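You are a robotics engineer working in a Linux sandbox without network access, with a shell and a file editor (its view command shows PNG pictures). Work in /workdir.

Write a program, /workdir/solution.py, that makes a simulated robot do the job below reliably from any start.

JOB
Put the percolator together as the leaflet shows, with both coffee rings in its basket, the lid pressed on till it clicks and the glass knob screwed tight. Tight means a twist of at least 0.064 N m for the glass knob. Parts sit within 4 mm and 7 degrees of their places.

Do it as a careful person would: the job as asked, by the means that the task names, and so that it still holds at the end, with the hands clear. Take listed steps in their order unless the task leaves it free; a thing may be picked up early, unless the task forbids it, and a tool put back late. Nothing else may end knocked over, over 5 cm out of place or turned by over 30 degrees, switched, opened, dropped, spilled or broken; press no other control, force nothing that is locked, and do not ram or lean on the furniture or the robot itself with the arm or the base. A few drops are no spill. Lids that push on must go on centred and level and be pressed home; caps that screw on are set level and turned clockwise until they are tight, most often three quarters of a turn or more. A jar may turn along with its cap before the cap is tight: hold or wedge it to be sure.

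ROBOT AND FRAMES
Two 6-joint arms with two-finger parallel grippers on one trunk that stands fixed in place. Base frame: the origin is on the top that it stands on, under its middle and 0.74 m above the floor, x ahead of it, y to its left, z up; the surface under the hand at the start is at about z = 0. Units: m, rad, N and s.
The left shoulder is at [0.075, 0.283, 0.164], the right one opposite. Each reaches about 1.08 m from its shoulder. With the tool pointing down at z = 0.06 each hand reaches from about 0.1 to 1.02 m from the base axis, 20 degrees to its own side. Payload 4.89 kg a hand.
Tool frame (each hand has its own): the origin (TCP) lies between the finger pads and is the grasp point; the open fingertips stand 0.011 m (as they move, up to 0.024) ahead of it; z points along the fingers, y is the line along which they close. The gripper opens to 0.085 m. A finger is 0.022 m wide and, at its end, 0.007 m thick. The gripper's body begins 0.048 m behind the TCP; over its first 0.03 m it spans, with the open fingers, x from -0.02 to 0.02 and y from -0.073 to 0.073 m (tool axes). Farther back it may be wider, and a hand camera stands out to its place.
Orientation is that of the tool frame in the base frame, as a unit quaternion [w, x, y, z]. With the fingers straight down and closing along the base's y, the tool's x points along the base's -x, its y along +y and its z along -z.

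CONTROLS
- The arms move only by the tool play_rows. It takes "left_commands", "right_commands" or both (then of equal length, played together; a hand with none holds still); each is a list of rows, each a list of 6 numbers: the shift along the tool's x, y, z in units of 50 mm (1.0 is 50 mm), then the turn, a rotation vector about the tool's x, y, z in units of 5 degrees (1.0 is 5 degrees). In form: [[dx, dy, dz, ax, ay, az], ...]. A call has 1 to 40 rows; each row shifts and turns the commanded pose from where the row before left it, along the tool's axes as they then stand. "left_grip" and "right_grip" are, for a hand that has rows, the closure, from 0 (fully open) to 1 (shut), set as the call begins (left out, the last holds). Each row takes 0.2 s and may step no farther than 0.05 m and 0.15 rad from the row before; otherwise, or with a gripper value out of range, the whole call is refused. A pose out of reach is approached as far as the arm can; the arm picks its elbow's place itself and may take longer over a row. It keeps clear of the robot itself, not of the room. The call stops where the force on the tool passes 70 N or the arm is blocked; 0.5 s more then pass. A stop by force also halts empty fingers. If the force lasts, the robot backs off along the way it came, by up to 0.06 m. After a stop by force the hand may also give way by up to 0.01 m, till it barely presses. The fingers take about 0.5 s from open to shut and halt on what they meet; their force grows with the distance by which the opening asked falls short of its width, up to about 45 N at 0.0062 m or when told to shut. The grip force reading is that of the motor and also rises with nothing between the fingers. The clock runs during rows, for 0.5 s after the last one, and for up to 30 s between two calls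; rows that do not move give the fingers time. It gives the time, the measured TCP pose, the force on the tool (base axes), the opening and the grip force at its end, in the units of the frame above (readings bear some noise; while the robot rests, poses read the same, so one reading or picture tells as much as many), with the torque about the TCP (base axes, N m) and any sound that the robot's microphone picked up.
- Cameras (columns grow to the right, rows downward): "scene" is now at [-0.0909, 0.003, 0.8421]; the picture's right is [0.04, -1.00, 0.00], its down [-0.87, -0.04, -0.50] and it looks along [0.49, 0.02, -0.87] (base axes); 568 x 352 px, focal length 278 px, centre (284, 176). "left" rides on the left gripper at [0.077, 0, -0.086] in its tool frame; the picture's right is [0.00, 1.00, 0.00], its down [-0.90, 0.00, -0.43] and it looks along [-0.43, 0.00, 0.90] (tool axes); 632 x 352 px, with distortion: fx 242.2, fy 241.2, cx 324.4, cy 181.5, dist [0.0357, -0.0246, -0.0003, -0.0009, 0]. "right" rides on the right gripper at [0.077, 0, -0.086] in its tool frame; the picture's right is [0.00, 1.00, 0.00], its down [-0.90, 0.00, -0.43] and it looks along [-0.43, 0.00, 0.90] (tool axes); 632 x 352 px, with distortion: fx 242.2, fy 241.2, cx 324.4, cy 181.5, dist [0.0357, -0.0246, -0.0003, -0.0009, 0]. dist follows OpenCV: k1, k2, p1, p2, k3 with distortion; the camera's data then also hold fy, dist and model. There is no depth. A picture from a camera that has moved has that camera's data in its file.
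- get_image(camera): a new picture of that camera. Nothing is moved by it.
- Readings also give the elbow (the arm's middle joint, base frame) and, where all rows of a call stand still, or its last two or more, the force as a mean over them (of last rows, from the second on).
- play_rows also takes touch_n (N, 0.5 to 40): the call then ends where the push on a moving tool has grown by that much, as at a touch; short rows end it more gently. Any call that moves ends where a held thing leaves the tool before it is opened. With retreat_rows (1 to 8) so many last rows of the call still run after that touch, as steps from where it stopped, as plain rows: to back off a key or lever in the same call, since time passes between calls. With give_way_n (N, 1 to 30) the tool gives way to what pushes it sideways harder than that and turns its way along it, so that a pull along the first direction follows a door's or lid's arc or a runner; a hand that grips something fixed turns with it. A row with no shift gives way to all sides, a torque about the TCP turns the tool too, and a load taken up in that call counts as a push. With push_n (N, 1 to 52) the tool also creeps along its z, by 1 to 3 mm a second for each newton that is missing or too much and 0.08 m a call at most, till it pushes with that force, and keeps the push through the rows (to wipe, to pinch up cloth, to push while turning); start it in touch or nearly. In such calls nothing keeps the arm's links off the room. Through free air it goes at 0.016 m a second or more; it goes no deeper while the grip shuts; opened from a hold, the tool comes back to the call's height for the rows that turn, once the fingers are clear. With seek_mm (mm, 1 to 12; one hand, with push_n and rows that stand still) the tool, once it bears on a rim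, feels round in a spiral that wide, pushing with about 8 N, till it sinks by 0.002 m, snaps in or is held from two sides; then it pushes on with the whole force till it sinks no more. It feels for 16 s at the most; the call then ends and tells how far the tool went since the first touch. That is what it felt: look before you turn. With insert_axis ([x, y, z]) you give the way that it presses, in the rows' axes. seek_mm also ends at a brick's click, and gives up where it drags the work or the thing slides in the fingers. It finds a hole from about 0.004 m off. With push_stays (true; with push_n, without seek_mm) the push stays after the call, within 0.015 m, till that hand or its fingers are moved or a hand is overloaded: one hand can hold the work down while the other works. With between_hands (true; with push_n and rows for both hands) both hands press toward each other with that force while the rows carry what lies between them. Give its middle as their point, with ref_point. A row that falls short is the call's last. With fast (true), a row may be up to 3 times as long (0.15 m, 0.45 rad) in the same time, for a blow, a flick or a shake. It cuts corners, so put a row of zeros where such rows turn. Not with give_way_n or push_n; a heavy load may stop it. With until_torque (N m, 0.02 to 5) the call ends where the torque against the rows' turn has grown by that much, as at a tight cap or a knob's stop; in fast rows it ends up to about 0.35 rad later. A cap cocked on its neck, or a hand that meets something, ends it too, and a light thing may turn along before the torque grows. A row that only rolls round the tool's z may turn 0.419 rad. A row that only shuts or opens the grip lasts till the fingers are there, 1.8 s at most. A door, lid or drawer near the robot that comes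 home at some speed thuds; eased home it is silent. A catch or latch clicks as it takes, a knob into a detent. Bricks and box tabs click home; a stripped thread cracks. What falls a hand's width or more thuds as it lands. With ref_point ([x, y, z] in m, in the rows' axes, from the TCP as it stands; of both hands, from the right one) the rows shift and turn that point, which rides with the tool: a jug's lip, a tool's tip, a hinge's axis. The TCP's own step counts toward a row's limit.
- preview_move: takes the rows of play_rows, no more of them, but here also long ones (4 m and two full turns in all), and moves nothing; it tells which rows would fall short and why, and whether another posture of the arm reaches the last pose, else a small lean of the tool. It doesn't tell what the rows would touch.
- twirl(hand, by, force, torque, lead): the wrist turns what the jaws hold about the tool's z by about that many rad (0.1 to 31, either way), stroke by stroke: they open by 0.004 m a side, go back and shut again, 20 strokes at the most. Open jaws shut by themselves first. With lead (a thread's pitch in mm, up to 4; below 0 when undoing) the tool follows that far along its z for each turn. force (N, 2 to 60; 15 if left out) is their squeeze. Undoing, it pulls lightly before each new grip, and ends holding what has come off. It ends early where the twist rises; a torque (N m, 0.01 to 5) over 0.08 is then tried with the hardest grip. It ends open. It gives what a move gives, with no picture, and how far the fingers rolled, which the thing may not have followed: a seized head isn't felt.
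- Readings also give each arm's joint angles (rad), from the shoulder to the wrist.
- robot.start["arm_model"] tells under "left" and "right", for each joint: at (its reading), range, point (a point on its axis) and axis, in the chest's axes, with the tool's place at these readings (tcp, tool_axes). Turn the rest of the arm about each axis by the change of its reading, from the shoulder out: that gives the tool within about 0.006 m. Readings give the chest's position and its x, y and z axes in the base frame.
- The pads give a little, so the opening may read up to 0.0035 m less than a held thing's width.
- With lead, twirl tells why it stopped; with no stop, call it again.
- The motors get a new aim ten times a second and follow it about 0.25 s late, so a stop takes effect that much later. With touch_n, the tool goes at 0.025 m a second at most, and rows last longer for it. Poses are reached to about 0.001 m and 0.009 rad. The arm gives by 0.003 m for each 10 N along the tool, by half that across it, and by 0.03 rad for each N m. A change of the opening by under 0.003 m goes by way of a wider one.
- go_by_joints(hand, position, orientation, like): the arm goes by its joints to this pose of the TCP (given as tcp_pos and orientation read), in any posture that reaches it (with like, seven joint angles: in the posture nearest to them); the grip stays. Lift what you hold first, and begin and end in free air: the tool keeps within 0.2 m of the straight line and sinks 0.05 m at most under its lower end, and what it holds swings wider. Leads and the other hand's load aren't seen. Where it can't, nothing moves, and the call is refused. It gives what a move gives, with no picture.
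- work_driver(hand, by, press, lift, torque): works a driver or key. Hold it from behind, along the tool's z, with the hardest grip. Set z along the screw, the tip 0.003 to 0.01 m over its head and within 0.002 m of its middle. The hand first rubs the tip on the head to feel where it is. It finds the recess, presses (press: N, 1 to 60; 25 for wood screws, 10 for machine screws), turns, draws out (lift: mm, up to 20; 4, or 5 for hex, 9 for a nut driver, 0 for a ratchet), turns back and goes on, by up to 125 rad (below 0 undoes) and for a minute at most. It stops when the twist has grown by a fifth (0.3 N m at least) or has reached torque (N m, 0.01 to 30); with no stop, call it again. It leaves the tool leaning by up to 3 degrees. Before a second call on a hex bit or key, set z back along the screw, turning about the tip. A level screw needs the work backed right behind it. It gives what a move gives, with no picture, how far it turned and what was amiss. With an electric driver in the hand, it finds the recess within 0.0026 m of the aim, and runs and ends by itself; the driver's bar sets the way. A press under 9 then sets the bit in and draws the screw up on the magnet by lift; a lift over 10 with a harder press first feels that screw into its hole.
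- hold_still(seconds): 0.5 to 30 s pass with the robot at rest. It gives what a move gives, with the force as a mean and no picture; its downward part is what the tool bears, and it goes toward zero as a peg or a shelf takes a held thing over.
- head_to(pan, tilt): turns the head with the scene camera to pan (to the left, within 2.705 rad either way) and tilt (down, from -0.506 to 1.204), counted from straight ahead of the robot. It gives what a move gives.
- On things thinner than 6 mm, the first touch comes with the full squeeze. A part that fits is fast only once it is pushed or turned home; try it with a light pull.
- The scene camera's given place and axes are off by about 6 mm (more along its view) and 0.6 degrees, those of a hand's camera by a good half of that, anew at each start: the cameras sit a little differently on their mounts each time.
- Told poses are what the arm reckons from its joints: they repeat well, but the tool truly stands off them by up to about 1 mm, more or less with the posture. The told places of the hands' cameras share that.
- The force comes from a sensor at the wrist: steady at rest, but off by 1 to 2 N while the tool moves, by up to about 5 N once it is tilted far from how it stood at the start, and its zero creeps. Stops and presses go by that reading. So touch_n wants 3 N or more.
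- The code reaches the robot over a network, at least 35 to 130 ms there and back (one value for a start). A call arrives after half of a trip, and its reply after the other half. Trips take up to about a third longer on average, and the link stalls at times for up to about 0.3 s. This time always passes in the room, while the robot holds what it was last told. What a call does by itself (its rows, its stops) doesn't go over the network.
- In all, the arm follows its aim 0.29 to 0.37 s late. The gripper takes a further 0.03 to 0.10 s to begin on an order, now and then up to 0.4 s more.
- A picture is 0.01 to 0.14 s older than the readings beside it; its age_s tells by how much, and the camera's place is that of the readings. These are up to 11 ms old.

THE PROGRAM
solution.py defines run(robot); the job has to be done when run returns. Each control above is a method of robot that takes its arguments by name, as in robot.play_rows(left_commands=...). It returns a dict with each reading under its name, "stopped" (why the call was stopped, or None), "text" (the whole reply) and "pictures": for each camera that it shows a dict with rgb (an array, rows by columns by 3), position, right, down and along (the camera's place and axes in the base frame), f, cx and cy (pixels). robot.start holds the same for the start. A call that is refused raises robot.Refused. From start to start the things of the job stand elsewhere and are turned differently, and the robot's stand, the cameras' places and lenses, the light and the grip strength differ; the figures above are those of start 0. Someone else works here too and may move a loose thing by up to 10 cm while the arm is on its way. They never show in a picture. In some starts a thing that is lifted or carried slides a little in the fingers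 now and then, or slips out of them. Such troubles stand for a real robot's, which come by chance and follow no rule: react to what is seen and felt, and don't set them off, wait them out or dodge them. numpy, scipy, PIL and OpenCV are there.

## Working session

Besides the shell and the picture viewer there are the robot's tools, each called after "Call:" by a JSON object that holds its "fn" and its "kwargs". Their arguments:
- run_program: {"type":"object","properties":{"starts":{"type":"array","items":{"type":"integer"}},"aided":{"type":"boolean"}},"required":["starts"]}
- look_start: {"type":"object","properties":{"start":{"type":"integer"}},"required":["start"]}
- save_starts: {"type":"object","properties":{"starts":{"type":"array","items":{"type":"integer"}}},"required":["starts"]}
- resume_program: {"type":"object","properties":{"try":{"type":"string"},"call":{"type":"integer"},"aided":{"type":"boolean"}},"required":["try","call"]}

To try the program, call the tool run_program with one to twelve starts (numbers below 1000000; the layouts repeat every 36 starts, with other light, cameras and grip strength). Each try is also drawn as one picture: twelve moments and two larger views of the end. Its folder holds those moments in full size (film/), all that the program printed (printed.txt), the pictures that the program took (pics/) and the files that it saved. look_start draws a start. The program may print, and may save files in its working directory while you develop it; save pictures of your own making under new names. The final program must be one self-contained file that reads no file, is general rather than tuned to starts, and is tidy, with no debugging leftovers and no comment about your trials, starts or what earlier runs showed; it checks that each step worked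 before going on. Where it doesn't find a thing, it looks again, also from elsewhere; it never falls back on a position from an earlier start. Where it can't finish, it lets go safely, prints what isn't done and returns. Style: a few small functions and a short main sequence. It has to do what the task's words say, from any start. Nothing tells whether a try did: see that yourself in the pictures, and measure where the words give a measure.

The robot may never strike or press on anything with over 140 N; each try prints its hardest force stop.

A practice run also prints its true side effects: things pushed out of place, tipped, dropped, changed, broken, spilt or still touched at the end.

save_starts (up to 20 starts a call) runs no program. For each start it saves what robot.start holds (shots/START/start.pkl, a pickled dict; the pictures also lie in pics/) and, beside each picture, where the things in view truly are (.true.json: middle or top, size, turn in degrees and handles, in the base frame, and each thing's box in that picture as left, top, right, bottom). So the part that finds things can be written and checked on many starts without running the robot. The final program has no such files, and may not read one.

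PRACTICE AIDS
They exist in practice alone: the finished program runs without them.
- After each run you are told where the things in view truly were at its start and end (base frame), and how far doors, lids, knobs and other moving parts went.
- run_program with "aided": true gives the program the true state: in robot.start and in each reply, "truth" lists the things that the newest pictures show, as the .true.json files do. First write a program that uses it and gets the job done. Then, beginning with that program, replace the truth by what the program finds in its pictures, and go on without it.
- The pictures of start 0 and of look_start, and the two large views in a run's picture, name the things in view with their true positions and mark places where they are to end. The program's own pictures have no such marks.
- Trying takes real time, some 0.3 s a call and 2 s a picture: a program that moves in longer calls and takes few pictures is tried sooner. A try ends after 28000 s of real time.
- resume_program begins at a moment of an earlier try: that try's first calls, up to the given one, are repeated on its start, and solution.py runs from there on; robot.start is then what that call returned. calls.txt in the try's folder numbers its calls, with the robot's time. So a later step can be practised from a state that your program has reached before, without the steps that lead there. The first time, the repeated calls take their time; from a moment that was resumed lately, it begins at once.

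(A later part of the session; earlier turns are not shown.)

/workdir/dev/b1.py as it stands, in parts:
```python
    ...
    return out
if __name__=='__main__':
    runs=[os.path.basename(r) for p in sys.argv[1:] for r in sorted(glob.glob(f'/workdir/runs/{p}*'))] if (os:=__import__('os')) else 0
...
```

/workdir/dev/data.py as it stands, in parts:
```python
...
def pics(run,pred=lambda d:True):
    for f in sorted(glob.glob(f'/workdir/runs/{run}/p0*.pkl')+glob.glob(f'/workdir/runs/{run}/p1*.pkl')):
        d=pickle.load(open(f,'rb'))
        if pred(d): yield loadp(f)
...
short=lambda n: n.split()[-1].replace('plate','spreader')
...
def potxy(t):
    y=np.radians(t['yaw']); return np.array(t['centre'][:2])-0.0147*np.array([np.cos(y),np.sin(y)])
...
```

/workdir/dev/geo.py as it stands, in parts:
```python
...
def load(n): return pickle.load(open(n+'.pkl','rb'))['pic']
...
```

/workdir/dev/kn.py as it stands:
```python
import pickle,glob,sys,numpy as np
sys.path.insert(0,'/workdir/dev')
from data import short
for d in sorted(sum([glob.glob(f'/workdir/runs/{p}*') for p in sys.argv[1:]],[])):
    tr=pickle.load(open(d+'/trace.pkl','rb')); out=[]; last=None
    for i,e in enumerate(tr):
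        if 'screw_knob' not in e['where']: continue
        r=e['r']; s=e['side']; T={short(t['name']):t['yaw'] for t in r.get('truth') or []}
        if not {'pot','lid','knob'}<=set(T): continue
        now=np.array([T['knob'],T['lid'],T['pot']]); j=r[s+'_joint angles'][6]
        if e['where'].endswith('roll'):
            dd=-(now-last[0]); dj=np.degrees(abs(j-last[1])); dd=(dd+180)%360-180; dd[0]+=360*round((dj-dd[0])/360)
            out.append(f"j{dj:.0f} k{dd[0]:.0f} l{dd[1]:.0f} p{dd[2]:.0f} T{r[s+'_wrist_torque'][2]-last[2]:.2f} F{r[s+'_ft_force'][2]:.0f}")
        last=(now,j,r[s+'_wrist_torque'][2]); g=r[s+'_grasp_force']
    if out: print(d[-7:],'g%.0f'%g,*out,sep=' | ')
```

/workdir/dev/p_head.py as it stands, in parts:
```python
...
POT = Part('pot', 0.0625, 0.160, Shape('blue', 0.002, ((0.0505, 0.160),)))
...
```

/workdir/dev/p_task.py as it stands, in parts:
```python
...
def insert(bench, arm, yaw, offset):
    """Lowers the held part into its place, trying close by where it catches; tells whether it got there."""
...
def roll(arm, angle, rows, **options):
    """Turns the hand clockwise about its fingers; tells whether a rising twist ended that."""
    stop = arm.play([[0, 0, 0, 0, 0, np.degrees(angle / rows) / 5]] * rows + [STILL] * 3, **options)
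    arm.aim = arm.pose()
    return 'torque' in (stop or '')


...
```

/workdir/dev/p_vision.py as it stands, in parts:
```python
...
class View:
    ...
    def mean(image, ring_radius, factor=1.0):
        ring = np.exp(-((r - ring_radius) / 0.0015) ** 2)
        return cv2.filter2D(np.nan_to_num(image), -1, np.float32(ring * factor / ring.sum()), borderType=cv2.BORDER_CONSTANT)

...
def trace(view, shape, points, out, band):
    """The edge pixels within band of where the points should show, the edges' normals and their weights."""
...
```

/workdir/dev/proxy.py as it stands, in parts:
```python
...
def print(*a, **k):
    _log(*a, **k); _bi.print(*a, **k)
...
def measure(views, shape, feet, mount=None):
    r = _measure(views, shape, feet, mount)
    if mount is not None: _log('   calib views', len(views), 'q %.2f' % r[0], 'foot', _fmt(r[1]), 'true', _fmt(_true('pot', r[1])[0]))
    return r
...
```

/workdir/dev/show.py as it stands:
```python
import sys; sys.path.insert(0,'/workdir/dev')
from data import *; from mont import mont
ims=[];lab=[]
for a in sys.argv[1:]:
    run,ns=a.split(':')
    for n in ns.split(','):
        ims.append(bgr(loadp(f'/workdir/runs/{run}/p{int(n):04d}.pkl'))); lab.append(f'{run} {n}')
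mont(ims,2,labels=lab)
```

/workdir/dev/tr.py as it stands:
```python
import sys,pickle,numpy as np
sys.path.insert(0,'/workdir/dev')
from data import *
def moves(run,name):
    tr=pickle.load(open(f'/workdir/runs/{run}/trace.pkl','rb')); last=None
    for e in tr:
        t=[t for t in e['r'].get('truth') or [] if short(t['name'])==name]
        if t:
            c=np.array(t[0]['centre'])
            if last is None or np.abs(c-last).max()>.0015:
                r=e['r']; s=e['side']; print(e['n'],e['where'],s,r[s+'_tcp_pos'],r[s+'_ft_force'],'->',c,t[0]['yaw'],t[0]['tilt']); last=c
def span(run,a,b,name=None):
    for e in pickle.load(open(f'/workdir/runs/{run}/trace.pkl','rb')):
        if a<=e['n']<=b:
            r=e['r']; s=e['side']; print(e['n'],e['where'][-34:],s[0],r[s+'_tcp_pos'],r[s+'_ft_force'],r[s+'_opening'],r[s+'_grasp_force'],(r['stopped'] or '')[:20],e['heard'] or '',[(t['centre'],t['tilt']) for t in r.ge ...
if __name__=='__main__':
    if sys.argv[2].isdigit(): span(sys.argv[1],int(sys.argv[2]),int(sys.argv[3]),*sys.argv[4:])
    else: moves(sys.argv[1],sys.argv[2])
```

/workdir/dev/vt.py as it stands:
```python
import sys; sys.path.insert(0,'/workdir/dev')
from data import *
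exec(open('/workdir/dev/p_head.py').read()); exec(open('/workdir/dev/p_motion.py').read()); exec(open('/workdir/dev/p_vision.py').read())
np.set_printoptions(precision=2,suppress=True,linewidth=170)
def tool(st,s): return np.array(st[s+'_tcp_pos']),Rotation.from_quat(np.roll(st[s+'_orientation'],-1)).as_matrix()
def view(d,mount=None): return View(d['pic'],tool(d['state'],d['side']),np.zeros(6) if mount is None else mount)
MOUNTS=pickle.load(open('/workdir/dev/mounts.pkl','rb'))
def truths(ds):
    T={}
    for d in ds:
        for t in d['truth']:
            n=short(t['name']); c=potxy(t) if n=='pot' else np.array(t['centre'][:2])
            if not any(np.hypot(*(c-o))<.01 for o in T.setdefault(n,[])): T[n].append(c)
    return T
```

Call:
{"fn": "run_program", "kwargs": {"starts": [32,36,38,57,40,42,43,44,45,46,47,48], "aided": true}}

```text
start 32: the program ran to its end; ended at 769 s after 452 calls; force stops 0; side effects: none; picture: runs/026_start32/film.png
truly, at the start (base frame, m): percolator pot middle [0.205, -0.072, 0.08], turned 51.0 degrees; pump stem middle [0.39, -0.023, 0.084], turned -27.0 degrees; basket spring middle [0.344, 0.207, 0.01], turned -4.0 degrees; coffee basket middle [0.488, 0.312, 0.027], turned -23.0 degrees; coffee filter ring middle [0.253, 0.212, 0.011], turned -78.0 degrees; coffee filter ring middle [0.225, 0.418, 0.011], turned -65.0 degrees; spreader plate middle [0.458, -0.355, 0.011], turned 137.0 degrees; percolator lid middle [0.075, -0.285, 0.019], turned 1.0 degrees; glass knob middle [0.472, -0.158, 0.016], turned -38.0 degrees; percolator leaflet middle [0.625, 0.009, 0.133], turned -90.0 degrees
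truly, at the end (base frame, m): percolator pot middle [0.206, -0.072, 0.08], turned 47.0 degrees; pump stem middle [0.195, -0.082, 0.088], turned -19.0 degrees; coffee basket middle [0.196, -0.082, 0.115], turned -94.0 degrees; coffee filter ring middle [0.195, -0.082, 0.103], turned -130.0 degrees; coffee filter ring middle [0.195, -0.082, 0.125], turned 168.0 degrees; spreader plate middle [0.196, -0.082, 0.147], turned 176.0 degrees; percolator lid middle [0.196, -0.083, 0.171], turned -16.0 degrees; glass knob middle [0.196, -0.083, 0.199], turned -46.0 degrees
The percolator is put together.

start 36: the program ran to its end; ended at 635 s after 370 calls; force stops 0; side effects: none; picture: runs/026_start36/film.png
truly, at the start (base frame, m): percolator pot middle [0.324, 0.0, 0.08], turned 176.0 degrees; pump stem middle [0.236, 0.218, 0.084], turned -51.0 degrees; basket spring middle [0.3, 0.338, 0.01], turned -118.0 degrees; coffee basket middle [0.526, 0.391, 0.027], turned 126.0 degrees; coffee filter ring middle [0.379, 0.289, 0.011], turned -6.0 degrees; coffee filter ring middle [0.363, 0.408, 0.011], turned 131.0 degrees; spreader plate middle [0.233, -0.173, 0.011], turned 100.0 degrees; percolator lid middle [0.353, -0.285, 0.019], turned -84.0 degrees; glass knob middle [0.486, -0.155, 0.016], turned -150.0 degrees; percolator leaflet middle [0.65, 0.0, 0.133], turned -84.0 degrees
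truly, at the end (base frame, m): percolator pot middle [0.325, 0.0, 0.08], turned 173.0 degrees; pump stem middle [0.339, -0.002, 0.088], turned -76.0 degrees; coffee basket middle [0.34, -0.002, 0.115], turned 69.0 degrees; coffee filter ring middle [0.339, -0.001, 0.125], turned -46.0 degrees; coffee filter ring middle [0.339, -0.001, 0.103], turned 66.0 degrees; spreader plate middle [0.339, -0.002, 0.147], turned 111.0 degrees; percolator lid middle [0.339, -0.001, 0.171], turned -42.0 degrees; glass knob middle [0.339, -0.001, 0.199], turned -95.0 degrees
The percolator is put together.

start 38: the program ran to its end; ended at 723 s after 420 calls; force stops 0; side effects: none; picture: runs/026_start38/film.png
truly, at the start (base frame, m): percolator pot middle [0.317, 0.057, 0.08], turned 15.0 degrees; pump stem middle [0.327, 0.212, 0.084], turned -165.0 degrees; basket spring middle [0.413, 0.363, 0.01], turned 135.0 degrees; coffee basket middle [0.374, 0.496, 0.027], turned 157.0 degrees; coffee filter ring middle [0.342, 0.334, 0.011], turned 50.0 degrees; coffee filter ring middle [0.25, 0.313, 0.011], turned 175.0 degrees; spreader plate middle [0.121, 0.175, 0.011], turned 163.0 degrees; percolator lid middle [0.153, -0.203, 0.019], turned -126.0 degrees; glass knob middle [0.173, 0.005, 0.016], turned -61.0 degrees; percolator leaflet middle [0.599, 0.19, 0.133], turned -91.0 degrees
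truly, at the end (base frame, m): percolator pot middle [0.318, 0.056, 0.08], turned 12.0 degrees; spreader plate middle [0.304, 0.053, 0.147], turned 167.0 degrees; percolator lid middle [0.304, 0.053, 0.171], turned -119.0 degrees; glass knob middle [0.304, 0.053, 0.199], turned -120.0 degrees; percolator leaflet middle [0.599, 0.19, 0.133], turned -91.0 degrees
The percolator is put together.

start 57: the program ran to its end; ended at 680 s after 407 calls; force stops 0; side effects: none; picture: runs/026_start57/film.png
truly, at the start (base frame, m): percolator pot middle [0.135, -0.125, 0.08], turned -89.0 degrees; pump stem middle [0.211, 0.228, 0.084], turned -163.0 degrees; coffee basket middle [0.328, 0.366, 0.027], turned -18.0 degrees; coffee filter ring middle [0.219, 0.356, 0.011], turned 89.0 degrees; coffee filter ring middle [0.357, 0.065, 0.011], turned 57.0 degrees; spreader plate middle [0.234, -0.309, 0.011], turned -122.0 degrees; percolator lid middle [0.565, -0.345, 0.019], turned 24.0 degrees; glass knob middle [0.507, -0.147, 0.016], turned -151.0 degrees; percolator leaflet middle [0.649, -0.002, 0.133], turned -91.0 degrees
truly, at the end (base frame, m): percolator pot middle [0.136, -0.123, 0.08], turned -90.0 degrees; pump stem middle [0.135, -0.107, 0.088], turned 153.0 degrees; coffee basket middle [0.136, -0.107, 0.115], turned -105.0 degrees; coffee filter ring middle [0.134, -0.107, 0.125], turned -6.0 degrees; coffee filter ring middle [0.136, -0.108, 0.103], turned 23.0 degrees; spreader plate middle [0.135, -0.107, 0.147], turned -39.0 degrees; percolator lid middle [0.136, -0.108, 0.171], turned 87.0 degrees; glass knob middle [0.136, -0.108, 0.199], turned -138.0 degrees
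The percolator is put together.

start 40: the program ran to its end; ended at 1964 s after 1018 calls; force stops 0; side effects: none; picture: runs/026_start40/film.png
truly, at the start (base frame, m): percolator pot middle [0.294, -0.053, 0.08], turned -158.0 degrees; pump stem middle [0.307, 0.196, 0.084], turned -51.0 degrees; basket spring middle [0.388, 0.07, 0.01], turned -89.0 degrees; coffee basket middle [0.431, 0.157, 0.027], turned 90.0 degrees; coffee filter ring middle [0.304, 0.327, 0.011], turned -117.0 degrees; coffee filter ring middle [0.112, 0.171, 0.011], turned -6.0 degrees; spreader plate middle [0.249, -0.266, 0.011], turned 33.0 degrees; percolator lid middle [0.412, -0.302, 0.019], turned 49.0 degrees; glass knob middle [0.083, -0.188, 0.016], turned -175.0 degrees; percolator leaflet middle [0.67, -0.088, 0.133], turned -91.0 degrees
truly, at the end (base frame, m): percolator pot middle [0.31, -0.039, 0.08], turned 134.0 degrees; pump stem middle [0.319, -0.05, 0.088], turned -148.0 degrees; spreader plate middle [0.32, -0.05, 0.147], turned -8.0 degrees; percolator lid middle [0.32, -0.05, 0.171], turned 18.0 degrees; glass knob middle [0.219, 0.101, 0.016], turned -124.0 degrees; percolator leaflet middle [0.67, -0.088, 0.133], turned -91.0 degrees
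Stopped: cannot get the knob into its place. Not in place: knob

start 42: the program ran to its end; ended at 687 s after 414 calls; force stops 0; side effects: none; picture: runs/026_start42/film.png
truly, at the start (base frame, m): percolator pot middle [0.253, -0.017, 0.08], turned -165.0 degrees; pump stem middle [0.191, 0.235, 0.084], turned 117.0 degrees; basket spring middle [0.407, 0.032, 0.01], turned 63.0 degrees; coffee basket middle [0.348, 0.288, 0.027], turned 100.0 degrees; coffee filter ring middle [0.489, 0.112, 0.011], turned -157.0 degrees; coffee filter ring middle [0.227, 0.474, 0.011], turned -22.0 degrees; spreader plate middle [0.314, -0.265, 0.011], turned -172.0 degrees; percolator lid middle [0.45, -0.059, 0.019], turned 22.0 degrees; glass knob middle [0.463, -0.251, 0.016], turned 45.0 degrees; percolator leaflet middle [0.648, 0.012, 0.133], turned -89.0 degrees
truly, at the end (base frame, m): percolator pot middle [0.254, -0.016, 0.08], turned -166.0 degrees; pump stem middle [0.267, -0.012, 0.088], turned 91.0 degrees; coffee basket middle [0.267, -0.012, 0.115], turned 115.0 degrees; coffee filter ring middle [0.269, -0.013, 0.103], turned 171.0 degrees; coffee filter ring middle [0.268, -0.012, 0.125], turned -155.0 degrees; spreader plate middle [0.268, -0.013, 0.147], turned -133.0 degrees; percolator lid middle [0.268, -0.013, 0.171], turned 27.0 degrees; glass knob middle [0.268, -0.013, 0.199], turned 60.0 degrees
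The percolator is put together.

start 43: the program ran to its end; ended at 750 s after 442 calls; force stops 0; side effects: none; picture: runs/026_start43/film.png
truly, at the start (base frame, m): percolator pot middle [0.326, 0.044, 0.08], turned 3.0 degrees; pump stem middle [0.071, 0.185, 0.084], turned -58.0 degrees; coffee basket middle [0.33, 0.382, 0.027], turned -122.0 degrees; coffee filter ring middle [0.402, -0.142, 0.011], turned -27.0 degrees; coffee filter ring middle [0.291, 0.236, 0.011], turned 175.0 degrees; spreader plate middle [0.185, -0.265, 0.011], turned 160.0 degrees; percolator lid middle [0.353, -0.311, 0.019], turned 108.0 degrees; glass knob middle [0.259, -0.446, 0.016], turned -67.0 degrees; percolator leaflet middle [0.605, 0.049, 0.133], turned -90.0 degrees
truly, at the end (base frame, m): percolator pot middle [0.326, 0.044, 0.08], turned 2.0 degrees; pump stem middle [0.311, 0.044, 0.088], turned -42.0 degrees; coffee basket middle [0.311, 0.044, 0.115], turned 178.0 degrees; coffee filter ring middle [0.31, 0.045, 0.103], turned -27.0 degrees; coffee filter ring middle [0.311, 0.045, 0.125], turned 172.0 degrees; spreader plate middle [0.311, 0.045, 0.147], turned -146.0 degrees; percolator lid middle [0.311, 0.044, 0.171], turned 154.0 degrees; glass knob middle [0.311, 0.044, 0.199], turned 10.0 degrees; percolator leaflet middle [0.605, 0.049, 0.133], turned -90.0 degrees
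The percolator is put together.

start 44: the program ran to its end; ended at 686 s after 425 calls; force stops 0; side effects: none; picture: runs/026_start44/film.png
truly, at the start (base frame, m): percolator pot middle [0.294, -0.042, 0.08], turned 132.0 degrees; pump stem middle [0.296, 0.151, 0.084], turned 92.0 degrees; basket spring middle [0.356, 0.223, 0.01], turned 155.0 degrees; coffee basket middle [0.218, 0.389, 0.027], turned -135.0 degrees; coffee filter ring middle [0.43, 0.16, 0.011], turned -34.0 degrees; coffee filter ring middle [0.129, 0.156, 0.011], turned 159.0 degrees; spreader plate middle [0.262, -0.239, 0.011], turned -118.0 degrees; percolator lid middle [0.417, -0.39, 0.019], turned -41.0 degrees; glass knob middle [0.372, -0.215, 0.016], turned -120.0 degrees; percolator leaflet middle [0.652, -0.046, 0.133], turned -88.0 degrees
truly, at the end (base frame, m): percolator pot middle [0.296, -0.039, 0.08], turned 129.0 degrees; pump stem middle [0.304, -0.051, 0.088], turned 68.0 degrees; coffee basket middle [0.304, -0.051, 0.115], turned 128.0 degrees; coffee filter ring middle [0.305, -0.051, 0.125], turned -67.0 degrees; coffee filter ring middle [0.304, -0.051, 0.103], turned 158.0 degrees; spreader plate middle [0.304, -0.05, 0.147], turned -98.0 degrees; percolator lid middle [0.305, -0.051, 0.171], turned 6.0 degrees; glass knob middle [0.305, -0.051, 0.199], turned 180.0 degrees
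The percolator is put together.

start 45: the program ran to its end; ended at 709 s after 438 calls; force stops 0; side effects: none; picture: runs/026_start45/film.png
truly, at the start (base frame, m): percolator pot middle [0.214, 0.092, 0.08], turned 28.0 degrees; pump stem middle [0.012, 0.147, 0.084], turned 17.0 degrees; basket spring middle [0.268, 0.436, 0.01], turned -151.0 degrees; coffee basket middle [0.405, 0.352, 0.027], turned -47.0 degrees; coffee filter ring middle [0.245, 0.341, 0.011], turned -109.0 degrees; coffee filter ring middle [0.244, 0.525, 0.011], turned -32.0 degrees; spreader plate middle [0.154, -0.112, 0.011], turned 99.0 degrees; percolator lid middle [0.261, -0.299, 0.019], turned -48.0 degrees; glass knob middle [0.355, -0.079, 0.016], turned -178.0 degrees; percolator leaflet middle [0.605, 0.128, 0.133], turned -92.0 degrees; iron bar middle [0.25, 0.815, 0.012], turned -2.0 degrees; holder leaflet middle [0.548, 0.97, 0.133], turned -90.0 degrees; napkin holder middle [0.235, 0.995, 0.026], turned -90.0 degrees
truly, at the end (base frame, m): percolator pot middle [0.215, 0.093, 0.08], turned 25.0 degrees; pump stem middle [0.202, 0.087, 0.088], turned 39.0 degrees; coffee basket middle [0.202, 0.087, 0.115], turned -106.0 degrees; coffee filter ring middle [0.203, 0.088, 0.103], turned 171.0 degrees; coffee filter ring middle [0.203, 0.088, 0.125], turned 169.0 degrees; spreader plate middle [0.202, 0.087, 0.147], turned 104.0 degrees; percolator lid middle [0.202, 0.087, 0.171], turned 9.0 degrees; glass knob middle [0.202, 0.087, 0.199], turned -178.0 degrees; percolator leaflet middle [0.605, 0.128, 0.133], turned -92.0 degrees
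The percolator is put together.

start 46: the program ran to its end; ended at 623 s after 389 calls; force stops 0; side effects: none; picture: runs/026_start46/film.png
truly, at the start (base frame, m): percolator pot middle [0.301, -0.044, 0.08], turned 6.0 degrees; pump stem middle [0.354, 0.102, 0.084], turned 56.0 degrees; coffee basket middle [0.476, 0.237, 0.027], turned 30.0 degrees; coffee filter ring middle [0.277, 0.24, 0.011], turned -50.0 degrees; coffee filter ring middle [0.115, 0.048, 0.011], turned -117.0 degrees; spreader plate middle [0.232, -0.273, 0.011], turned 40.0 degrees; percolator lid middle [0.394, -0.357, 0.019], turned -153.0 degrees; glass knob middle [0.337, -0.18, 0.016], turned 109.0 degrees; percolator leaflet middle [0.619, -0.06, 0.133], turned -94.0 degrees
truly, at the end (base frame, m): percolator pot middle [0.299, -0.045, 0.08], turned 4.0 degrees; pump stem middle [0.284, -0.047, 0.088], turned 80.0 degrees; coffee basket middle [0.284, -0.047, 0.115], turned -14.0 degrees; coffee filter ring middle [0.285, -0.046, 0.103], turned -84.0 degrees; coffee filter ring middle [0.284, -0.046, 0.125], turned -107.0 degrees; spreader plate middle [0.284, -0.046, 0.147], turned 66.0 degrees; percolator lid middle [0.285, -0.046, 0.171], turned -103.0 degrees; glass knob middle [0.285, -0.046, 0.199], turned 47.0 degrees; percolator leaflet middle [0.619, -0.06, 0.133], turned -94.0 degrees
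The percolator is put together.

start 47: the program ran to its end; ended at 690 s after 417 calls; force stops 0; side effects: none; picture: runs/026_start47/film.png
truly, at the start (base frame, m): percolator pot middle [0.376, -0.069, 0.08], turned -165.0 degrees; pump stem middle [0.183, 0.114, 0.084], turned 7.0 degrees; basket spring middle [0.482, 0.109, 0.01], turned 13.0 degrees; coffee basket middle [0.386, 0.153, 0.027], turned -32.0 degrees; coffee filter ring middle [0.071, 0.166, 0.011], turned 121.0 degrees; coffee filter ring middle [0.328, 0.348, 0.011], turned 114.0 degrees; spreader plate middle [0.127, -0.056, 0.011], turned 132.0 degrees; percolator lid middle [0.122, -0.226, 0.019], turned -111.0 degrees; glass knob middle [0.388, -0.265, 0.016], turned -70.0 degrees; percolator leaflet middle [0.637, -0.106, 0.133], turned -92.0 degrees
truly, at the end (base frame, m): percolator pot middle [0.376, -0.068, 0.08], turned -167.0 degrees; percolator lid middle [0.391, -0.065, 0.171], turned 135.0 degrees; glass knob middle [0.391, -0.065, 0.199], turned -72.0 degrees; percolator leaflet middle [0.637, -0.106, 0.133], turned -92.0 degrees
The percolator is put together.

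start 48: the program ran to its end; ended at 928 s after 542 calls; force stops 0; side effects: none; picture: runs/026_start48/film.png
truly, at the start (base frame, m): percolator pot middle [0.318, -0.056, 0.08], turned 136.0 degrees; pump stem middle [0.323, 0.147, 0.084], turned 82.0 degrees; coffee basket middle [0.474, 0.312, 0.027], turned -110.0 degrees; coffee filter ring middle [0.248, 0.272, 0.011], turned 76.0 degrees; coffee filter ring middle [0.14, 0.283, 0.011], turned -150.0 degrees; spreader plate middle [0.213, -0.268, 0.011], turned 11.0 degrees; percolator lid middle [0.46, -0.422, 0.019], turned -59.0 degrees; glass knob middle [0.13, -0.157, 0.016], turned -148.0 degrees; percolator leaflet middle [0.597, -0.033, 0.133], turned -105.0 degrees
truly, at the end (base frame, m): percolator pot middle [0.318, -0.056, 0.08], turned 136.0 degrees; pump stem middle [0.328, -0.066, 0.088], turned 60.0 degrees; coffee basket middle [0.328, -0.067, 0.115], turned -166.0 degrees; coffee filter ring middle [0.328, -0.066, 0.125], turned -10.0 degrees; coffee filter ring middle [0.328, -0.066, 0.103], turned 88.0 degrees; spreader plate middle [0.328, -0.066, 0.147], turned 36.0 degrees; percolator lid middle [0.329, -0.066, 0.171], turned -2.0 degrees; glass knob middle [0.329, -0.066, 0.199], turned 175.0 degrees; percolator leaflet middle [0.597, -0.033, 0.133], turned -105.0 degrees
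The percolator is put together.
```

```bash
cd /workdir; cp solution.py dev/ver/v026dev.py; python dev/rep.py 026 | cut -c1-600; python dev/kn.py 026 | cut -c1-400; grep -h carry_height runs/026*/log.txt | awk '{print $NF}' | sort | uniq -c | sort -k2 -n | awk '{printf "%s:%s ",$2,$1}'
```

```text
026_start32 | locates | 3 | setdowns | 2 | #430 tighten right -> False
026_start36 | locates | 2 | setdowns | 0
026_start38 | locates | 3 | setdowns | 1 | #166 see approach basket h 0.102 s 0.00 q 0.08 NONE err [13.3, 57.5] z 0.0 tilt 0 | #166 take basket -> None
026_start40 | locates | 3 | setdowns | 11 | #363 t=532.4 [knob]>set_down>carry>travel [0.0991, -0.1655, 0.2585] w=0.0 ['heard: thud'] the held thing left the tool; the comman | #486 screw_knob left -> False tcp [0.3108, -0.0482, 0.221]  | #553 screw_knob left -> False tcp [0.3121, -0.0498, 0.2214]  | #620 screw_knob left -> False tcp [0.3135, -0.0506, 0.2215]  | #697 screw_knob left -> False tcp [0.3156, -0.0484, 0.2223]  | #773 tighten left -> False | #790 tighten left -> False | #809 screw_knob left -> False tcp [0.3169, -0.05, 0.2214]  | #876 screw_knob left -> False tcp [0.3155, -0.049, 0.
026_start42 | locates | 3 | setdowns | 1 | #166 see approach basket h 0.100 s 0.01 q 0.06 NONE err [33.9, 30.0] z 0.0 tilt 0 | #166 take basket -> None
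026_start43 | locates | 3 | setdowns | 2 | #198 see approach ring h 0.072 s 0.00 q 0.07 NONE err [-19.6, 43.6] z 0.0 tilt 0 | #198 take first ring -> None
026_start44 | locates | 2 | setdowns | 1 | #331 press_lid right -> False tcp [0.3036, -0.0531, 0.2022]  | #338 press_lid right -> False tcp [0.3026, -0.0542, 0.2027]  | #345 press_lid right -> False tcp [0.3045, -0.0527, 0.2017]  | #352 press_lid right -> False tcp [0.3028, -0.0528, 0.2027]  | #359 press_lid right -> False tcp [0.304, -0.0533, 0.202]  | #366 press_lid right -> False tcp [0.302, -0.0546, 0.2029] 
026_start45 | locates | 2 | setdowns | 3
026_start46 | locates | 2 | setdowns | 1
026_start47 | locates | 3 | setdowns | 1 | #312 see approach lid h 0.093 s 0.00 q 0.08 NONE err [29.0, -67.6] z 0.0 tilt 0 | #312 take lid -> None
026_start48 | locates | 4 | setdowns | 4 | #226 see approach ring h 0.072 s 0.00 q 0.03 NONE err [78.9, -108.8] z 0.0 tilt 0 | #226 take first ring -> None | #278 see approach ring h 0.212 s 0.01 q 0.11 NONE err [13.6, -6.0] z 0.0 tilt 0 | #278 take first ring -> None | #477 press_lid right -> False tcp [0.3271, -0.0667, 0.2014]  | #484 press_lid right -> False tcp [0.3262, -0.0673, 0.2022] 
026_start57 | locates | 2 | setdowns | 2
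approach basket 43 s min 0.22 med 0.77 q min 0.180 x 0.4±1.0 (2.4) y 0.1±0.7 (1.6)
approach knob 66 s min 0.54 med 0.75 q min 0.450 x -0.4±0.9 (3.1) y 0.1±1.0 (3.8)
approach lid 44 s min 0.82 med 0.90 q min 0.550 x -0.3±0.5 (1.2) y -0.1±0.5 (1.2)
approach ring 103 s min 0.24 med 0.68 q min 0.240 x 0.1±0.7 (2.1) y 0.3±0.7 (2.4)
approach spreader 51 s min 0.16 med 0.77 q min 0.460 x 0.0±0.5 (1.1) y 0.2±0.5 (1.2)
approach spring 39 s min 0.48 med 0.62 q min 0.640 x -0.3±0.6 (1.4) y 0.1±0.5 (1.1)
approach stem 36 s min 0.47 med 0.66 q min 0.540 x -0.3±0.7 (1.5) y 0.3±0.6 (1.5)
calib  24 s min 12.00 med 12.00 q min 0.330 x 0.0±0.0 (0.0) y 0.0±0.0 (0.0)
hover lid 19 s min 0.64 med 0.77 q min 0.380 x -0.3±0.4 (1.1) y 0.0±0.4 (0.8)
hover pot 84 s min 0.42 med 0.68 q min 0.420 x 0.6±0.5 (1.6) y 0.1±0.6 (1.6)
insert pot 36 s min 0.24 med 0.31 q min 0.460 x -0.1±0.4 (1.0) y 0.2±0.4 (1.2)
knob torque z 11 s min 0.14 med 0.32 q min 0.219 x 0.0±0.0 (0.0) y 0.0±0.0 (0.0)
sits_right basket 36 s min 0.82 med 0.88 q min 0.660 x -0.3±0.5 (1.2) y 0.2±0.5 (1.3)
sits_right knob 11 s min 0.53 med 0.71 q min 0.790 x -0.3±0.4 (1.1) y -0.1±0.3 (0.5)
sits_right lid 12 s min 0.48 med 0.86 q min 0.400 x -0.3±0.4 (1.3) y -0.2±0.4 (1.0)
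sits_right spreader 12 s min 0.88 med 0.93 q min 0.830 x -0.2±0.5 (1.0) y -0.1±0.4 (1.4)
sits_right stem 24 s min 0.86 med 0.88 q min 0.850 x 0.5±0.5 (1.2) y 0.1±0.4 (0.9)
start32 | g22 | j303 k303 l0 p0 T0.01 F13 | j231 k231 l0 p1 T-0.12 F1 | j2 k2 l0 p0 T0.23 F16 | j3 k2 l0 p0 T-0.01 F17 | j3 k3 l1 p0 T0.03 F16 | j3 k1 l1 p0 T0.01 F15 | j3 k1 l1 p0 T0.00 F15 | j3 k1 l1 p0 T0.02 F16 | j3 k0 l0 p0 T-0.08 F16 | j1 k1 l3 p2 T-0.08 F0 | j2 k2 l0 p0 T0.24 F16 | j3 k1 l1 p1 T-0.03 F15 | j3 k2 l2 p0 T0.01 F15 | j3 k0 l0 p0 T0.02 F15 | j3 k1 l1 p0 T-0.01 F15 | j3 k0 l0 p0 
start36 | g36 | j304 k304 l0 p0 T-0.04 F11 | j304 k303 l0 p0 T0.04 F12 | j232 k232 l0 p0 T-0.13 F1 | j3 k2 l0 p0 T0.24 F17 | j3 k3 l0 p0 T0.01 F16 | j2 k2 l2 p2 T0.32 F16
start38 | g40 | j304 k303 l0 p0 T0.01 F11 | j233 k234 l2 p2 T-0.09 F1 | j2 k2 l0 p0 T0.23 F16 | j3 k3 l1 p0 T0.01 F16 | j3 k2 l2 p1 T-0.02 F15 | j3 k2 l2 p0 T0.05 F15
start40 | g24 | j303 k303 l0 p0 T0.00 F11 | j120 k120 l0 p0 T0.02 F1 | j304 k303 l10 p11 T0.02 F12 | j304 k304 l4 p4 T-0.03 F12 | j304 k303 l1 p0 T-0.01 F10 | j304 k303 l0 p0 T0.00 F12 | j304 k304 l0 p0 T-0.03 F13 | j304 k304 l0 p0 T0.00 F11 | j304 k304 l1 p1 T0.00 F14 | j303 k303 l0 p0 T0.02 F11 | j303 k303 l6 p6 T0.00 F12 | j6 k5 l0 p0 T0.00 F0 | j304 k304 l2 p2 T-0.01 F12 | j304 k303 l0 p0 T-0.
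start42 | g42 | j304 k304 l0 p1 T0.03 F12 | j229 k229 l0 p0 T-0.10 F1 | j2 k2 l0 p0 T0.21 F15 | j3 k3 l0 p0 T0.01 F15 | j3 k3 l0 p0 T0.00 F15 | j2 k2 l1 p0 T0.19 F18
start43 | g24 | j304 k304 l0 p0 T-0.01 F12 | j227 k227 l0 p0 T-0.10 F0 | j3 k2 l0 p0 T0.21 F14 | j3 k3 l0 p0 T0.02 F17 | j3 k3 l0 p0 T-0.02 F15 | j3 k2 l1 p1 T0.24 F17
start44 | g38 | j304 k304 l0 p0 T0.06 F13 | j230 k230 l2 p1 T-0.13 F1 | j2 k2 l0 p0 T0.24 F16 | j3 k3 l0 p0 T0.00 F16 | j3 k2 l0 p0 T0.05 F16 | j3 k3 l3 p2 T0.12 F18
start45 | g30 | j304 k304 l0 p0 T0.00 F12 | j232 k232 l3 p3 T-0.10 F1 | j2 k2 l0 p0 T0.21 F15 | j3 k3 l0 p0 T0.00 F18 | j3 k3 l0 p0 T0.23 F17
start46 | g27 | j304 k304 l0 p0 T0.02 F12 | j230 k230 l0 p0 T-0.12 F0 | j2 k3 l0 p0 T0.22 F15 | j3 k3 l0 p0 T0.00 F18 | j2 k2 l1 p1 T0.25 F17
start47 | g21 | j304 k304 l0 p0 T0.01 F9 | j227 k227 l0 p0 T-0.10 F0 | j2 k1 l0 p0 T0.21 F16 | j3 k3 l0 p0 T-0.02 F16 | j3 k3 l0 p0 T0.00 F16 | j3 k2 l0 p0 T0.01 F17 | j3 k2 l1 p0 T0.03 F16 | j3 k1 l1 p0 T0.00 F16 | j3 k2 l2 p1 T0.01 F17
start48 | g27 | j304 k304 l0 p0 T0.02 F13 | j233 k232 l0 p1 T-0.11 F1 | j2 k2 l0 p0 T0.20 F15 | j3 k3 l0 p0 T0.07 F16 | j3 k0 l1 p0 T0.18 F18
start57 | g44 | j304 k304 l0 p0 T0.04 F13 | j232 k232 l1 p1 T-0.04 F1 | j3 k2 l0 p0 T0.14 F14 | j3 k3 l0 p0 T0.10 F14
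0.061:8 0.063:1 0.064:2 0.0685:1 0.081:2 0.084:1 0.09:1 0.109:2 0.251:24 0.253:12 0.254:12 0.2585:29 0.271:11 0.28:12 0.336:2 0.38:12 
```

```bash
cd /workdir && sed -n '/plan_grasp.*knob/,$p' runs/026_start40/log.txt | cut -c1-150 | head -28; python dev/tr.py 026_start44 318 376 lid | cut -c1-150 | sed 's/fit_part\[lid\]>//' | grep -v line_up; grep "hover pot" runs/026_start44/log.txt | tail -1;  grep "approach lid" runs/026_start44/log.txt | tail -3
```

```text
#345 plan_grasp right knob -> (1.471, 0.25)
   #349 see approach knob h 0.212 s 0.93 q 0.81 shift 0.8 err [-0.9, 0.4] z 0.0 tilt 0
   #351 see approach knob h 0.125 s 0.92 q 0.76 shift 0.2 err [-0.8, 0.5] z 0.0 tilt 0
   #353 see approach knob h 0.077 s 0.85 q 0.73 shift 0.3 err [-0.7, 0.3] z 0.0 tilt 0
#360 take knob -> (right, 0.004891)
#362 carry_height right -> 0.2585
   #363 t=532.4 fit_part[knob]>set_down>carry>travel [0.0991, -0.1655, 0.2585] w=0.0 ['heard: thud'] the held thing left the tool; the commanded p
#365 set_down right -> None
#386 locate -> {pot:[0.3081, -0.0472], knob:[0.0258, -0.1861]}
#393 plan_grasp right knob -> (1.716, 0.25)
   #397 see approach knob h 0.213 s 0.72 q 0.70 shift 1.2 err [-0.3, 1.9] z -0.007 tilt 152
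   #399 see approach knob h 0.125 s 0.75 q 0.58 shift 1.9 err [-0.6, 3.8] z -0.007 tilt 152
   #401 see approach knob h 0.076 s 0.69 q 0.53 shift 0.6 err [-0.8, 3.2] z -0.007 tilt 152
#408 take knob -> (right, 0.005147)
#410 carry_height right -> 0.2585
   #413 t=620.4 fit_part[knob]>set_down>feel>move [0.1819, 0.0848, 0.0381] w=0.0356  the force on the tool changed by as much as w
#415 set_down right -> None
#417 plan_grasp left knob -> (-0.8537, 0)
   #421 see approach knob h 0.218 s 0.75 q 0.57 shift 3.4 err [-0.9, -1.1] z -0.008 tilt 151
   #423 see approach knob h 0.130 s 0.66 q 0.67 shift 1.3 err [-0.9, -2.4] z -0.008 tilt 151
   #425 see approach knob h 0.080 s 0.62 q 0.60 shift 0.8 err [-1.3, -1.7] z -0.008 tilt 151
#432 take knob -> (left, 2.442e-05)
#433 carry_height left -> 0.2585
   #436 see hover lid h 0.258 s 0.77 q 0.56 shift 0.8 err [-0.1, -0.5] z 0.152 tilt 0
#437 hover left -> 1.872
   #442 t=667.2 fit_part[knob]>insert>feel>move [0.3084, -0.0471, 0.2265] w=0.0341  the force on the tool changed by as much as w
#442 insert left -> True tcp [0.3084, -0.0471, 0.2265] torque [0.15, -0.1, 0.0]
   #456 t=708.4 fit_part[knob]>screw_knob>roll [0.3087, -0.0474, 0.2236] w=0.0352  the torque grew by the amount asked; the comm
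318 take>grasp>grip r [0.4168, -0.3901, 0.0507] [-0.6, 0.1, 0.4] 0.0396 37.6   [([0.417, -0.39, 0.019], 0)]
319 take>grasp>move r [0.4166, -0.3902, 0.0806] [-1.1, 0.9, -1.0] 0.0396 37.8   [([0.417, -0.39, 0.049], 0)]
321 hover>carry>travel r [0.3498, -0.0148, 0.2695] [-0.4, -0.5, -1.2] 0.0396 37.9   [([0.349, -0.014, 0.238], 0)]
322 hover>carry>travel r [0.35, -0.0151, 0.2696] [-0.1, 0.0, -1.0] 0.0396 37.4   [([0.35, -0.015, 0.238], 0)]
324 hover>move r [0.3029, -0.0524, 0.2378] [-0.6, 1.0, -0.8] 0.0396 37.3   [([0.303, -0.052, 0.206], 0)]
329 insert>feel>move r [0.3026, -0.0538, 0.2088] [-1.0, 1.0, -0.3] 0.0396 37.0 stopped in row 7 (ri  [([0.301, -0.054, 0.177], 5)]
330 insert>press_lid r [0.3034, -0.0534, 0.2058] [-1.5, -1.2, 19.8] 0.0396 37.0   [([0.302, -0.054, 0.176], 6)]
331 insert>press_lid r [0.3036, -0.0531, 0.2022] [-2.6, -2.5, 31.5] 0.0396 37.5   [([0.302, -0.053, 0.176], 5)]
336 insert>feel>move r [0.3019, -0.0549, 0.2033] [0.0, 0.9, 0.9] 0.0396 36.9 stopped in row 7 (ri  [([0.301, -0.055, 0.177], 6)]
337 insert>press_lid r [0.3024, -0.0544, 0.2028] [-0.1, 1.0, 19.9] 0.0396 37.1   [([0.301, -0.055, 0.176], 6)]
338 insert>press_lid r [0.3026, -0.0542, 0.2027] [-1.9, -1.0, 32.5] 0.0396 36.9   [([0.301, -0.055, 0.176], 6)]
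343 insert>feel>move r [0.3041, -0.0528, 0.2023] [-1.1, 0.3, -1.0] 0.0396 36.7 stopped in row 7 (ri  [([0.303, -0.053, 0.176], 5)]
344 insert>press_lid r [0.3042, -0.0527, 0.2018] [-0.3, -1.0, 22.6] 0.0396 37.2   [([0.303, -0.053, 0.176], 5)]
345 insert>press_lid r [0.3045, -0.0527, 0.2017] [-2.1, -2.8, 32.6] 0.0396 36.6   [([0.303, -0.053, 0.175], 5)]
350 insert>feel>move r [0.3019, -0.0532, 0.2043] [0.4, -0.7, 0.7] 0.0396 37.0 stopped in row 7 (ri  [([0.3, -0.053, 0.178], 5)]
351 insert>press_lid r [0.3023, -0.0528, 0.2031] [0.3, -4.5, 20.8] 0.0396 37.3   [([0.301, -0.053, 0.177], 6)]
352 insert>press_lid r [0.3028, -0.0528, 0.2027] [-0.7, -6.6, 30.4] 0.0396 37.6   [([0.301, -0.053, 0.176], 6)]
357 insert>feel>move r [0.3034, -0.0541, 0.2034] [-0.3, 1.3, 1.1] 0.0396 36.9 stopped in row 7 (ri  [([0.302, -0.055, 0.177], 5)]
358 insert>press_lid r [0.3037, -0.0536, 0.2022] [-4.6, 3.0, 19.5] 0.0396 36.5   [([0.303, -0.054, 0.176], 6)]
359 insert>press_lid r [0.304, -0.0533, 0.202] [-3.7, 0.6, 31.8] 0.0396 37.0   [([0.303, -0.054, 0.176], 6)]
364 insert>feel>move r [0.3003, -0.0555, 0.2044] [0.3, 0.4, 1.0] 0.0396 36.7 stopped in row 7 (ri  [([0.299, -0.056, 0.178], 5)]
365 insert>press_lid r [0.3011, -0.0547, 0.2031] [1.1, -0.8, 19.8] 0.0396 36.8   [([0.299, -0.055, 0.177], 7)]
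366 insert>press_lid r [0.302, -0.0546, 0.2029] [0.6, 1.3, 29.5] 0.0396 37.4   [([0.3, -0.055, 0.177], 7)]
371 insert>feel>move r [0.3051, -0.0521, 0.1988] [-1.4, -0.2, -0.7] 0.0393 36.1 stopped in row 9 (ri  [([0.304, -0.052, 0.173], 0)]
372 insert>press_lid r [0.3049, -0.0519, 0.1972] [-4.5, -7.3, 21.2] 0.0393 35.9  ['heard: snap'] [([0.304, -0.052, 0.171], 0)]
373 let_go>grip r [0.3048, -0.052, 0.1971] [-0.3, 0.3, 0.2] 0.0524 0.0   [([0.304, -0.052, 0.171], 0)]
374 let_go>move r [0.3049, -0.0518, 0.2391] [-0.5, 0.4, 0.3] 0.0524 0.1   [([0.304, -0.052, 0.171], 0)]
375 sits_right r [0.3037, -0.0535, 0.2387] [-0.8, 0.3, 0.2] 0.0524 0.1   [([0.304, -0.052, 0.171], 0)]
   #323 see hover pot h 0.270 s 0.58 q 0.45 shift 0.6 err [0.9, -0.2] z 0.0 tilt 0
   #308 see approach lid h 0.232 s 0.86 q 0.85 shift 0.5 err [-0.7, -0.6] z 0.0 tilt 0
   #310 see approach lid h 0.143 s 0.90 q 0.81 shift 0.2 err [-0.6, -0.5] z 0.0 tilt 0
   #312 see approach lid h 0.090 s 0.90 q 0.80 shift 0.1 err [-0.6, -0.4] z 0.0 tilt 0
```

```bash
cd /workdir
cat > dev/ee.py <<'E'
import pickle,glob,sys,re,collections,numpy as np
sys.path.insert(0,'/workdir/dev')
from data import short,potxy
from scipy.spatial.transform import Rotation
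S=collections.defaultdict(list)
for d in sorted(sum([glob.glob(f'/workdir/runs/{p}*') for p in sys.argv[1:]],[])):
    tr=pickle.load(open(d+'/trace.pkl','rb')); done=set()
    for e,nx in zip(tr,tr[1:]):
        if 'insert>line_up' in e['where'] and 'insert>feel' in nx['where']:
            full=re.search(r'fit_part\[(.*?)\]',e['where'])[1]; name=full.split()[-1]; r=e['r']; s=e['side']; p=np.array(r[s+'_tcp_pos'])
            R=Rotation.from_quat(np.roll(r[s+'_orientation'],-1)).as_matrix()
            ts=[t for t in r['truth'] if short(t['name'])==name and abs(t['centre'][2]-p[2])<.1 and np.hypot(*(t['centre']-p)[:2])<.01]; pot=[t for t in r['truth'] if short(t['name'])=='pot']
            if full in done or not ts or not pot: continue
            done.add(full); t=max(ts,key=lambda t:t['centre'][2]); c=np.array(t['centre'][:2])
            S[name].append([*(R[:2,:2].T@(c-potxy(pot[0]))*1000),*(R[:2,:2].T@(c-p[:2])*1000),*(R[:2,:2].T@(p[:2]-potxy(pot[0]))*1000),t['tilt']])
np.set_printoptions(precision=2,suppress=True)
print('part-pot xy, part-tcp xy, tcp-pot xy, tilt')
for k,v in S.items(): v=np.array(v); print(k,len(v),v.mean(0),v.std(0),'max %.1f'%np.hypot(v[:,0],v[:,1]).max())
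E
python dev/ee.py 021 022 025 026
python - <<'E'
import pickle
for run,ns in (('026_start44',(329,330,331,337,344,351,358,365,372)),('026_start48',(475,476,477,483,490))):
  for e in pickle.load(open(f'/workdir/runs/{run}/trace.pkl','rb')):
    if e['n'] in ns: r=e['r']; print(e['n'],e['where'][-12:],r['right_tcp_pos'],r['right_ft_force'],r['right_wrist_torque'])
E
```

```text
part-pot xy, part-tcp xy, tcp-pot xy, tilt
stem 40 [ 0.81 -0.57  0.48 -0.15  0.33 -0.43  0.07] [0.69 0.88 0.82 0.47 0.65 0.78 0.26] max 2.8
spring 38 [ 0.88 -0.24  0.41 -0.13  0.47 -0.11  0.32] [0.81 0.74 0.73 0.47 0.68 0.7  0.46] max 2.9
basket 38 [-0.16 -0.4  -0.64 -0.06  0.47 -0.33  0.05] [0.84 0.71 0.81 0.43 0.71 0.72 0.22] max 2.4
ring 75 [ 0.31 -0.26 -0.08 -0.13  0.38 -0.13  0.11] [0.76 0.68 0.62 0.39 0.62 0.73 0.31] max 2.6
spreader 37 [0.54 0.38 0.06 0.05 0.48 0.33 0.19] [0.61 0.71 0.68 0.44 0.78 0.72 0.39] max 2.6
lid 35 [ 1.21  0.59  0.49 -0.04  0.73  0.63  0.11] [0.66 0.7  0.67 0.4  0.74 0.74 0.32] max 2.7
knob 35 [ 0.04  0.08  0.16  0.04 -0.12  0.04  4.94] [ 0.69  0.58  0.62  0.42  0.78  0.48 25.76] max 1.6
329 rt>feel>move [0.3026, -0.0538, 0.2088] [-1.0, 1.0, -0.3] [-0.15, -0.13, 0.0]
330 rt>press_lid [0.3034, -0.0534, 0.2058] [-1.5, -1.2, 19.8] [0.04, -0.03, 0.16]
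331 rt>press_lid [0.3036, -0.0531, 0.2022] [-2.6, -2.5, 31.5] [0.16, 0.17, 0.11]
337 rt>press_lid [0.3024, -0.0544, 0.2028] [-0.1, 1.0, 19.9] [-0.18, 0.05, -0.01]
344 rt>press_lid [0.3042, -0.0527, 0.2018] [-0.3, -1.0, 22.6] [-0.01, 0.11, 0.01]
351 rt>press_lid [0.3023, -0.0528, 0.2031] [0.3, -4.5, 20.8] [0.47, 0.37, 0.06]
358 rt>press_lid [0.3037, -0.0536, 0.2022] [-4.6, 3.0, 19.5] [-0.5, -0.17, -0.04]
365 rt>press_lid [0.3011, -0.0547, 0.2031] [1.1, -0.8, 19.8] [0.27, 0.42, 0.07]
372 rt>press_lid [0.3049, -0.0519, 0.1972] [-4.5, -7.3, 21.2] [-0.01, 0.13, 0.07]
475 rt>feel>move [0.3262, -0.0677, 0.2097] [-1.2, 0.1, -0.8] [0.01, -0.18, -0.02]
476 rt>press_lid [0.3269, -0.0671, 0.2064] [-1.8, -1.3, 20.3] [0.17, -0.14, -0.11]
477 rt>press_lid [0.3271, -0.0667, 0.2014] [-3.3, -2.5, 31.1] [0.15, 0.14, -0.04]
483 rt>press_lid [0.3261, -0.0676, 0.2023] [-3.1, -0.1, 21.9] [0.26, 0.26, 0.0]
490 rt>press_lid [0.3279, -0.0662, 0.1968] [-5.5, -3.8, 20.7] [-0.05, 0.02, -0.02]
```

```bash
cd /workdir && cat > dev/b4.py <<'E'
"""hover pot errors per part/arm for model variants"""
import sys,re,collections,os; sys.path.insert(0,'/workdir/dev')
from vt import *
from multiprocessing import Pool
cv2.setNumThreads(1)
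VAR={'base':POT.shape,'r51':replace(POT.shape,outline=((.051,.16),)),'r515':replace(POT.shape,outline=((.0515,.16),)),'r50':replace(POT.shape,outline=((.050,.16),))}
def one(run):
    out=[]
    for d in pics(run,lambda d:d['where'].endswith('hover>look') and 'knob' not in d['where']):
        name=re.search(r'fit_part\[(.*?)\]',d['where'])[1].split()[-1]
        v=view(d,d['mount']); p,ax=v.tool_pose; t=[t for t in d['truth'] if short(t['name'])=='pot']
        if not t: continue
        xy=potxy(t[0])
        out.append((name,d['side'],[ax[:2,:2].T@(measure([v],sh,[xy])[1]-xy)*1000 for sh in VAR.values()],d['file']))
    return out
if __name__=='__main__':
    runs=[os.path.basename(r) for p in sys.argv[1:] for r in sorted(glob.glob(f'/workdir/runs/{p}*'))]
    R=sum(Pool().map(one,runs),[]); print(list(VAR))
    for key in ['stem','spring','basket','ring','spreader','lid','left','right']:
        e=np.array([r[2] for r in R if key in r[:2]]); print(key,len(e),*[f'{m}±{s}' for m,s in zip(e.mean(0),e.std(0))])
    print([r[3][-32:] for r in R if r[0]=='lid'][:4])
E
python dev/b4.py 022 025 026; python dev/show.py 026_start44:323,312
```

```text
['base', 'r51', 'r515', 'r50']
stem 36 [ 0.28 -0.37]±[0.51 0.56] [ 0.26 -0.37]±[0.51 0.56] [ 0.22 -0.36]±[0.51 0.56] [ 0.3  -0.38]±[0.51 0.57]
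spring 35 [0.44 0.03]±[0.48 0.56] [0.47 0.03]±[0.5  0.54] [0.56 0.07]±[0.51 0.52] [0.38 0.04]±[0.43 0.54]
basket 35 [ 0.47 -0.22]±[0.47 0.54] [ 0.47 -0.22]±[0.46 0.53] [ 0.51 -0.16]±[0.45 0.51] [ 0.49 -0.24]±[0.47 0.54]
ring 69 [ 0.45 -0.11]±[0.51 0.53] [ 0.47 -0.11]±[0.51 0.53] [ 0.57 -0.04]±[0.49 0.52] [ 0.36 -0.11]±[0.47 0.51]
spreader 34 [0.57 0.46]±[0.42 0.59] [0.61 0.36]±[0.43 0.61] [0.74 0.19]±[0.44 0.67] [0.52 0.47]±[0.4  0.55]
lid 33 [0.74 0.63]±[0.52 0.59] [0.72 0.54]±[0.53 0.59] [0.78 0.34]±[0.52 0.64] [0.74 0.65]±[0.53 0.58]
left 163 [ 0.41 -0.23]±[0.5  0.54] [ 0.42 -0.22]±[0.51 0.54] [ 0.47 -0.15]±[0.5  0.54] [ 0.38 -0.23]±[0.48 0.53]
right 79 [0.63 0.58]±[0.48 0.52] [0.65 0.48]±[0.49 0.54] [0.75 0.3 ]±[0.49 0.61] [0.59 0.59]±[0.48 0.5 ]
['rkdir/runs/022_start16/p0345.pkl', 'rkdir/runs/022_start18/p0402.pkl', 'rkdir/runs/022_start19/p0376.pkl', 'rkdir/runs/022_start20/p0411.pkl']
```

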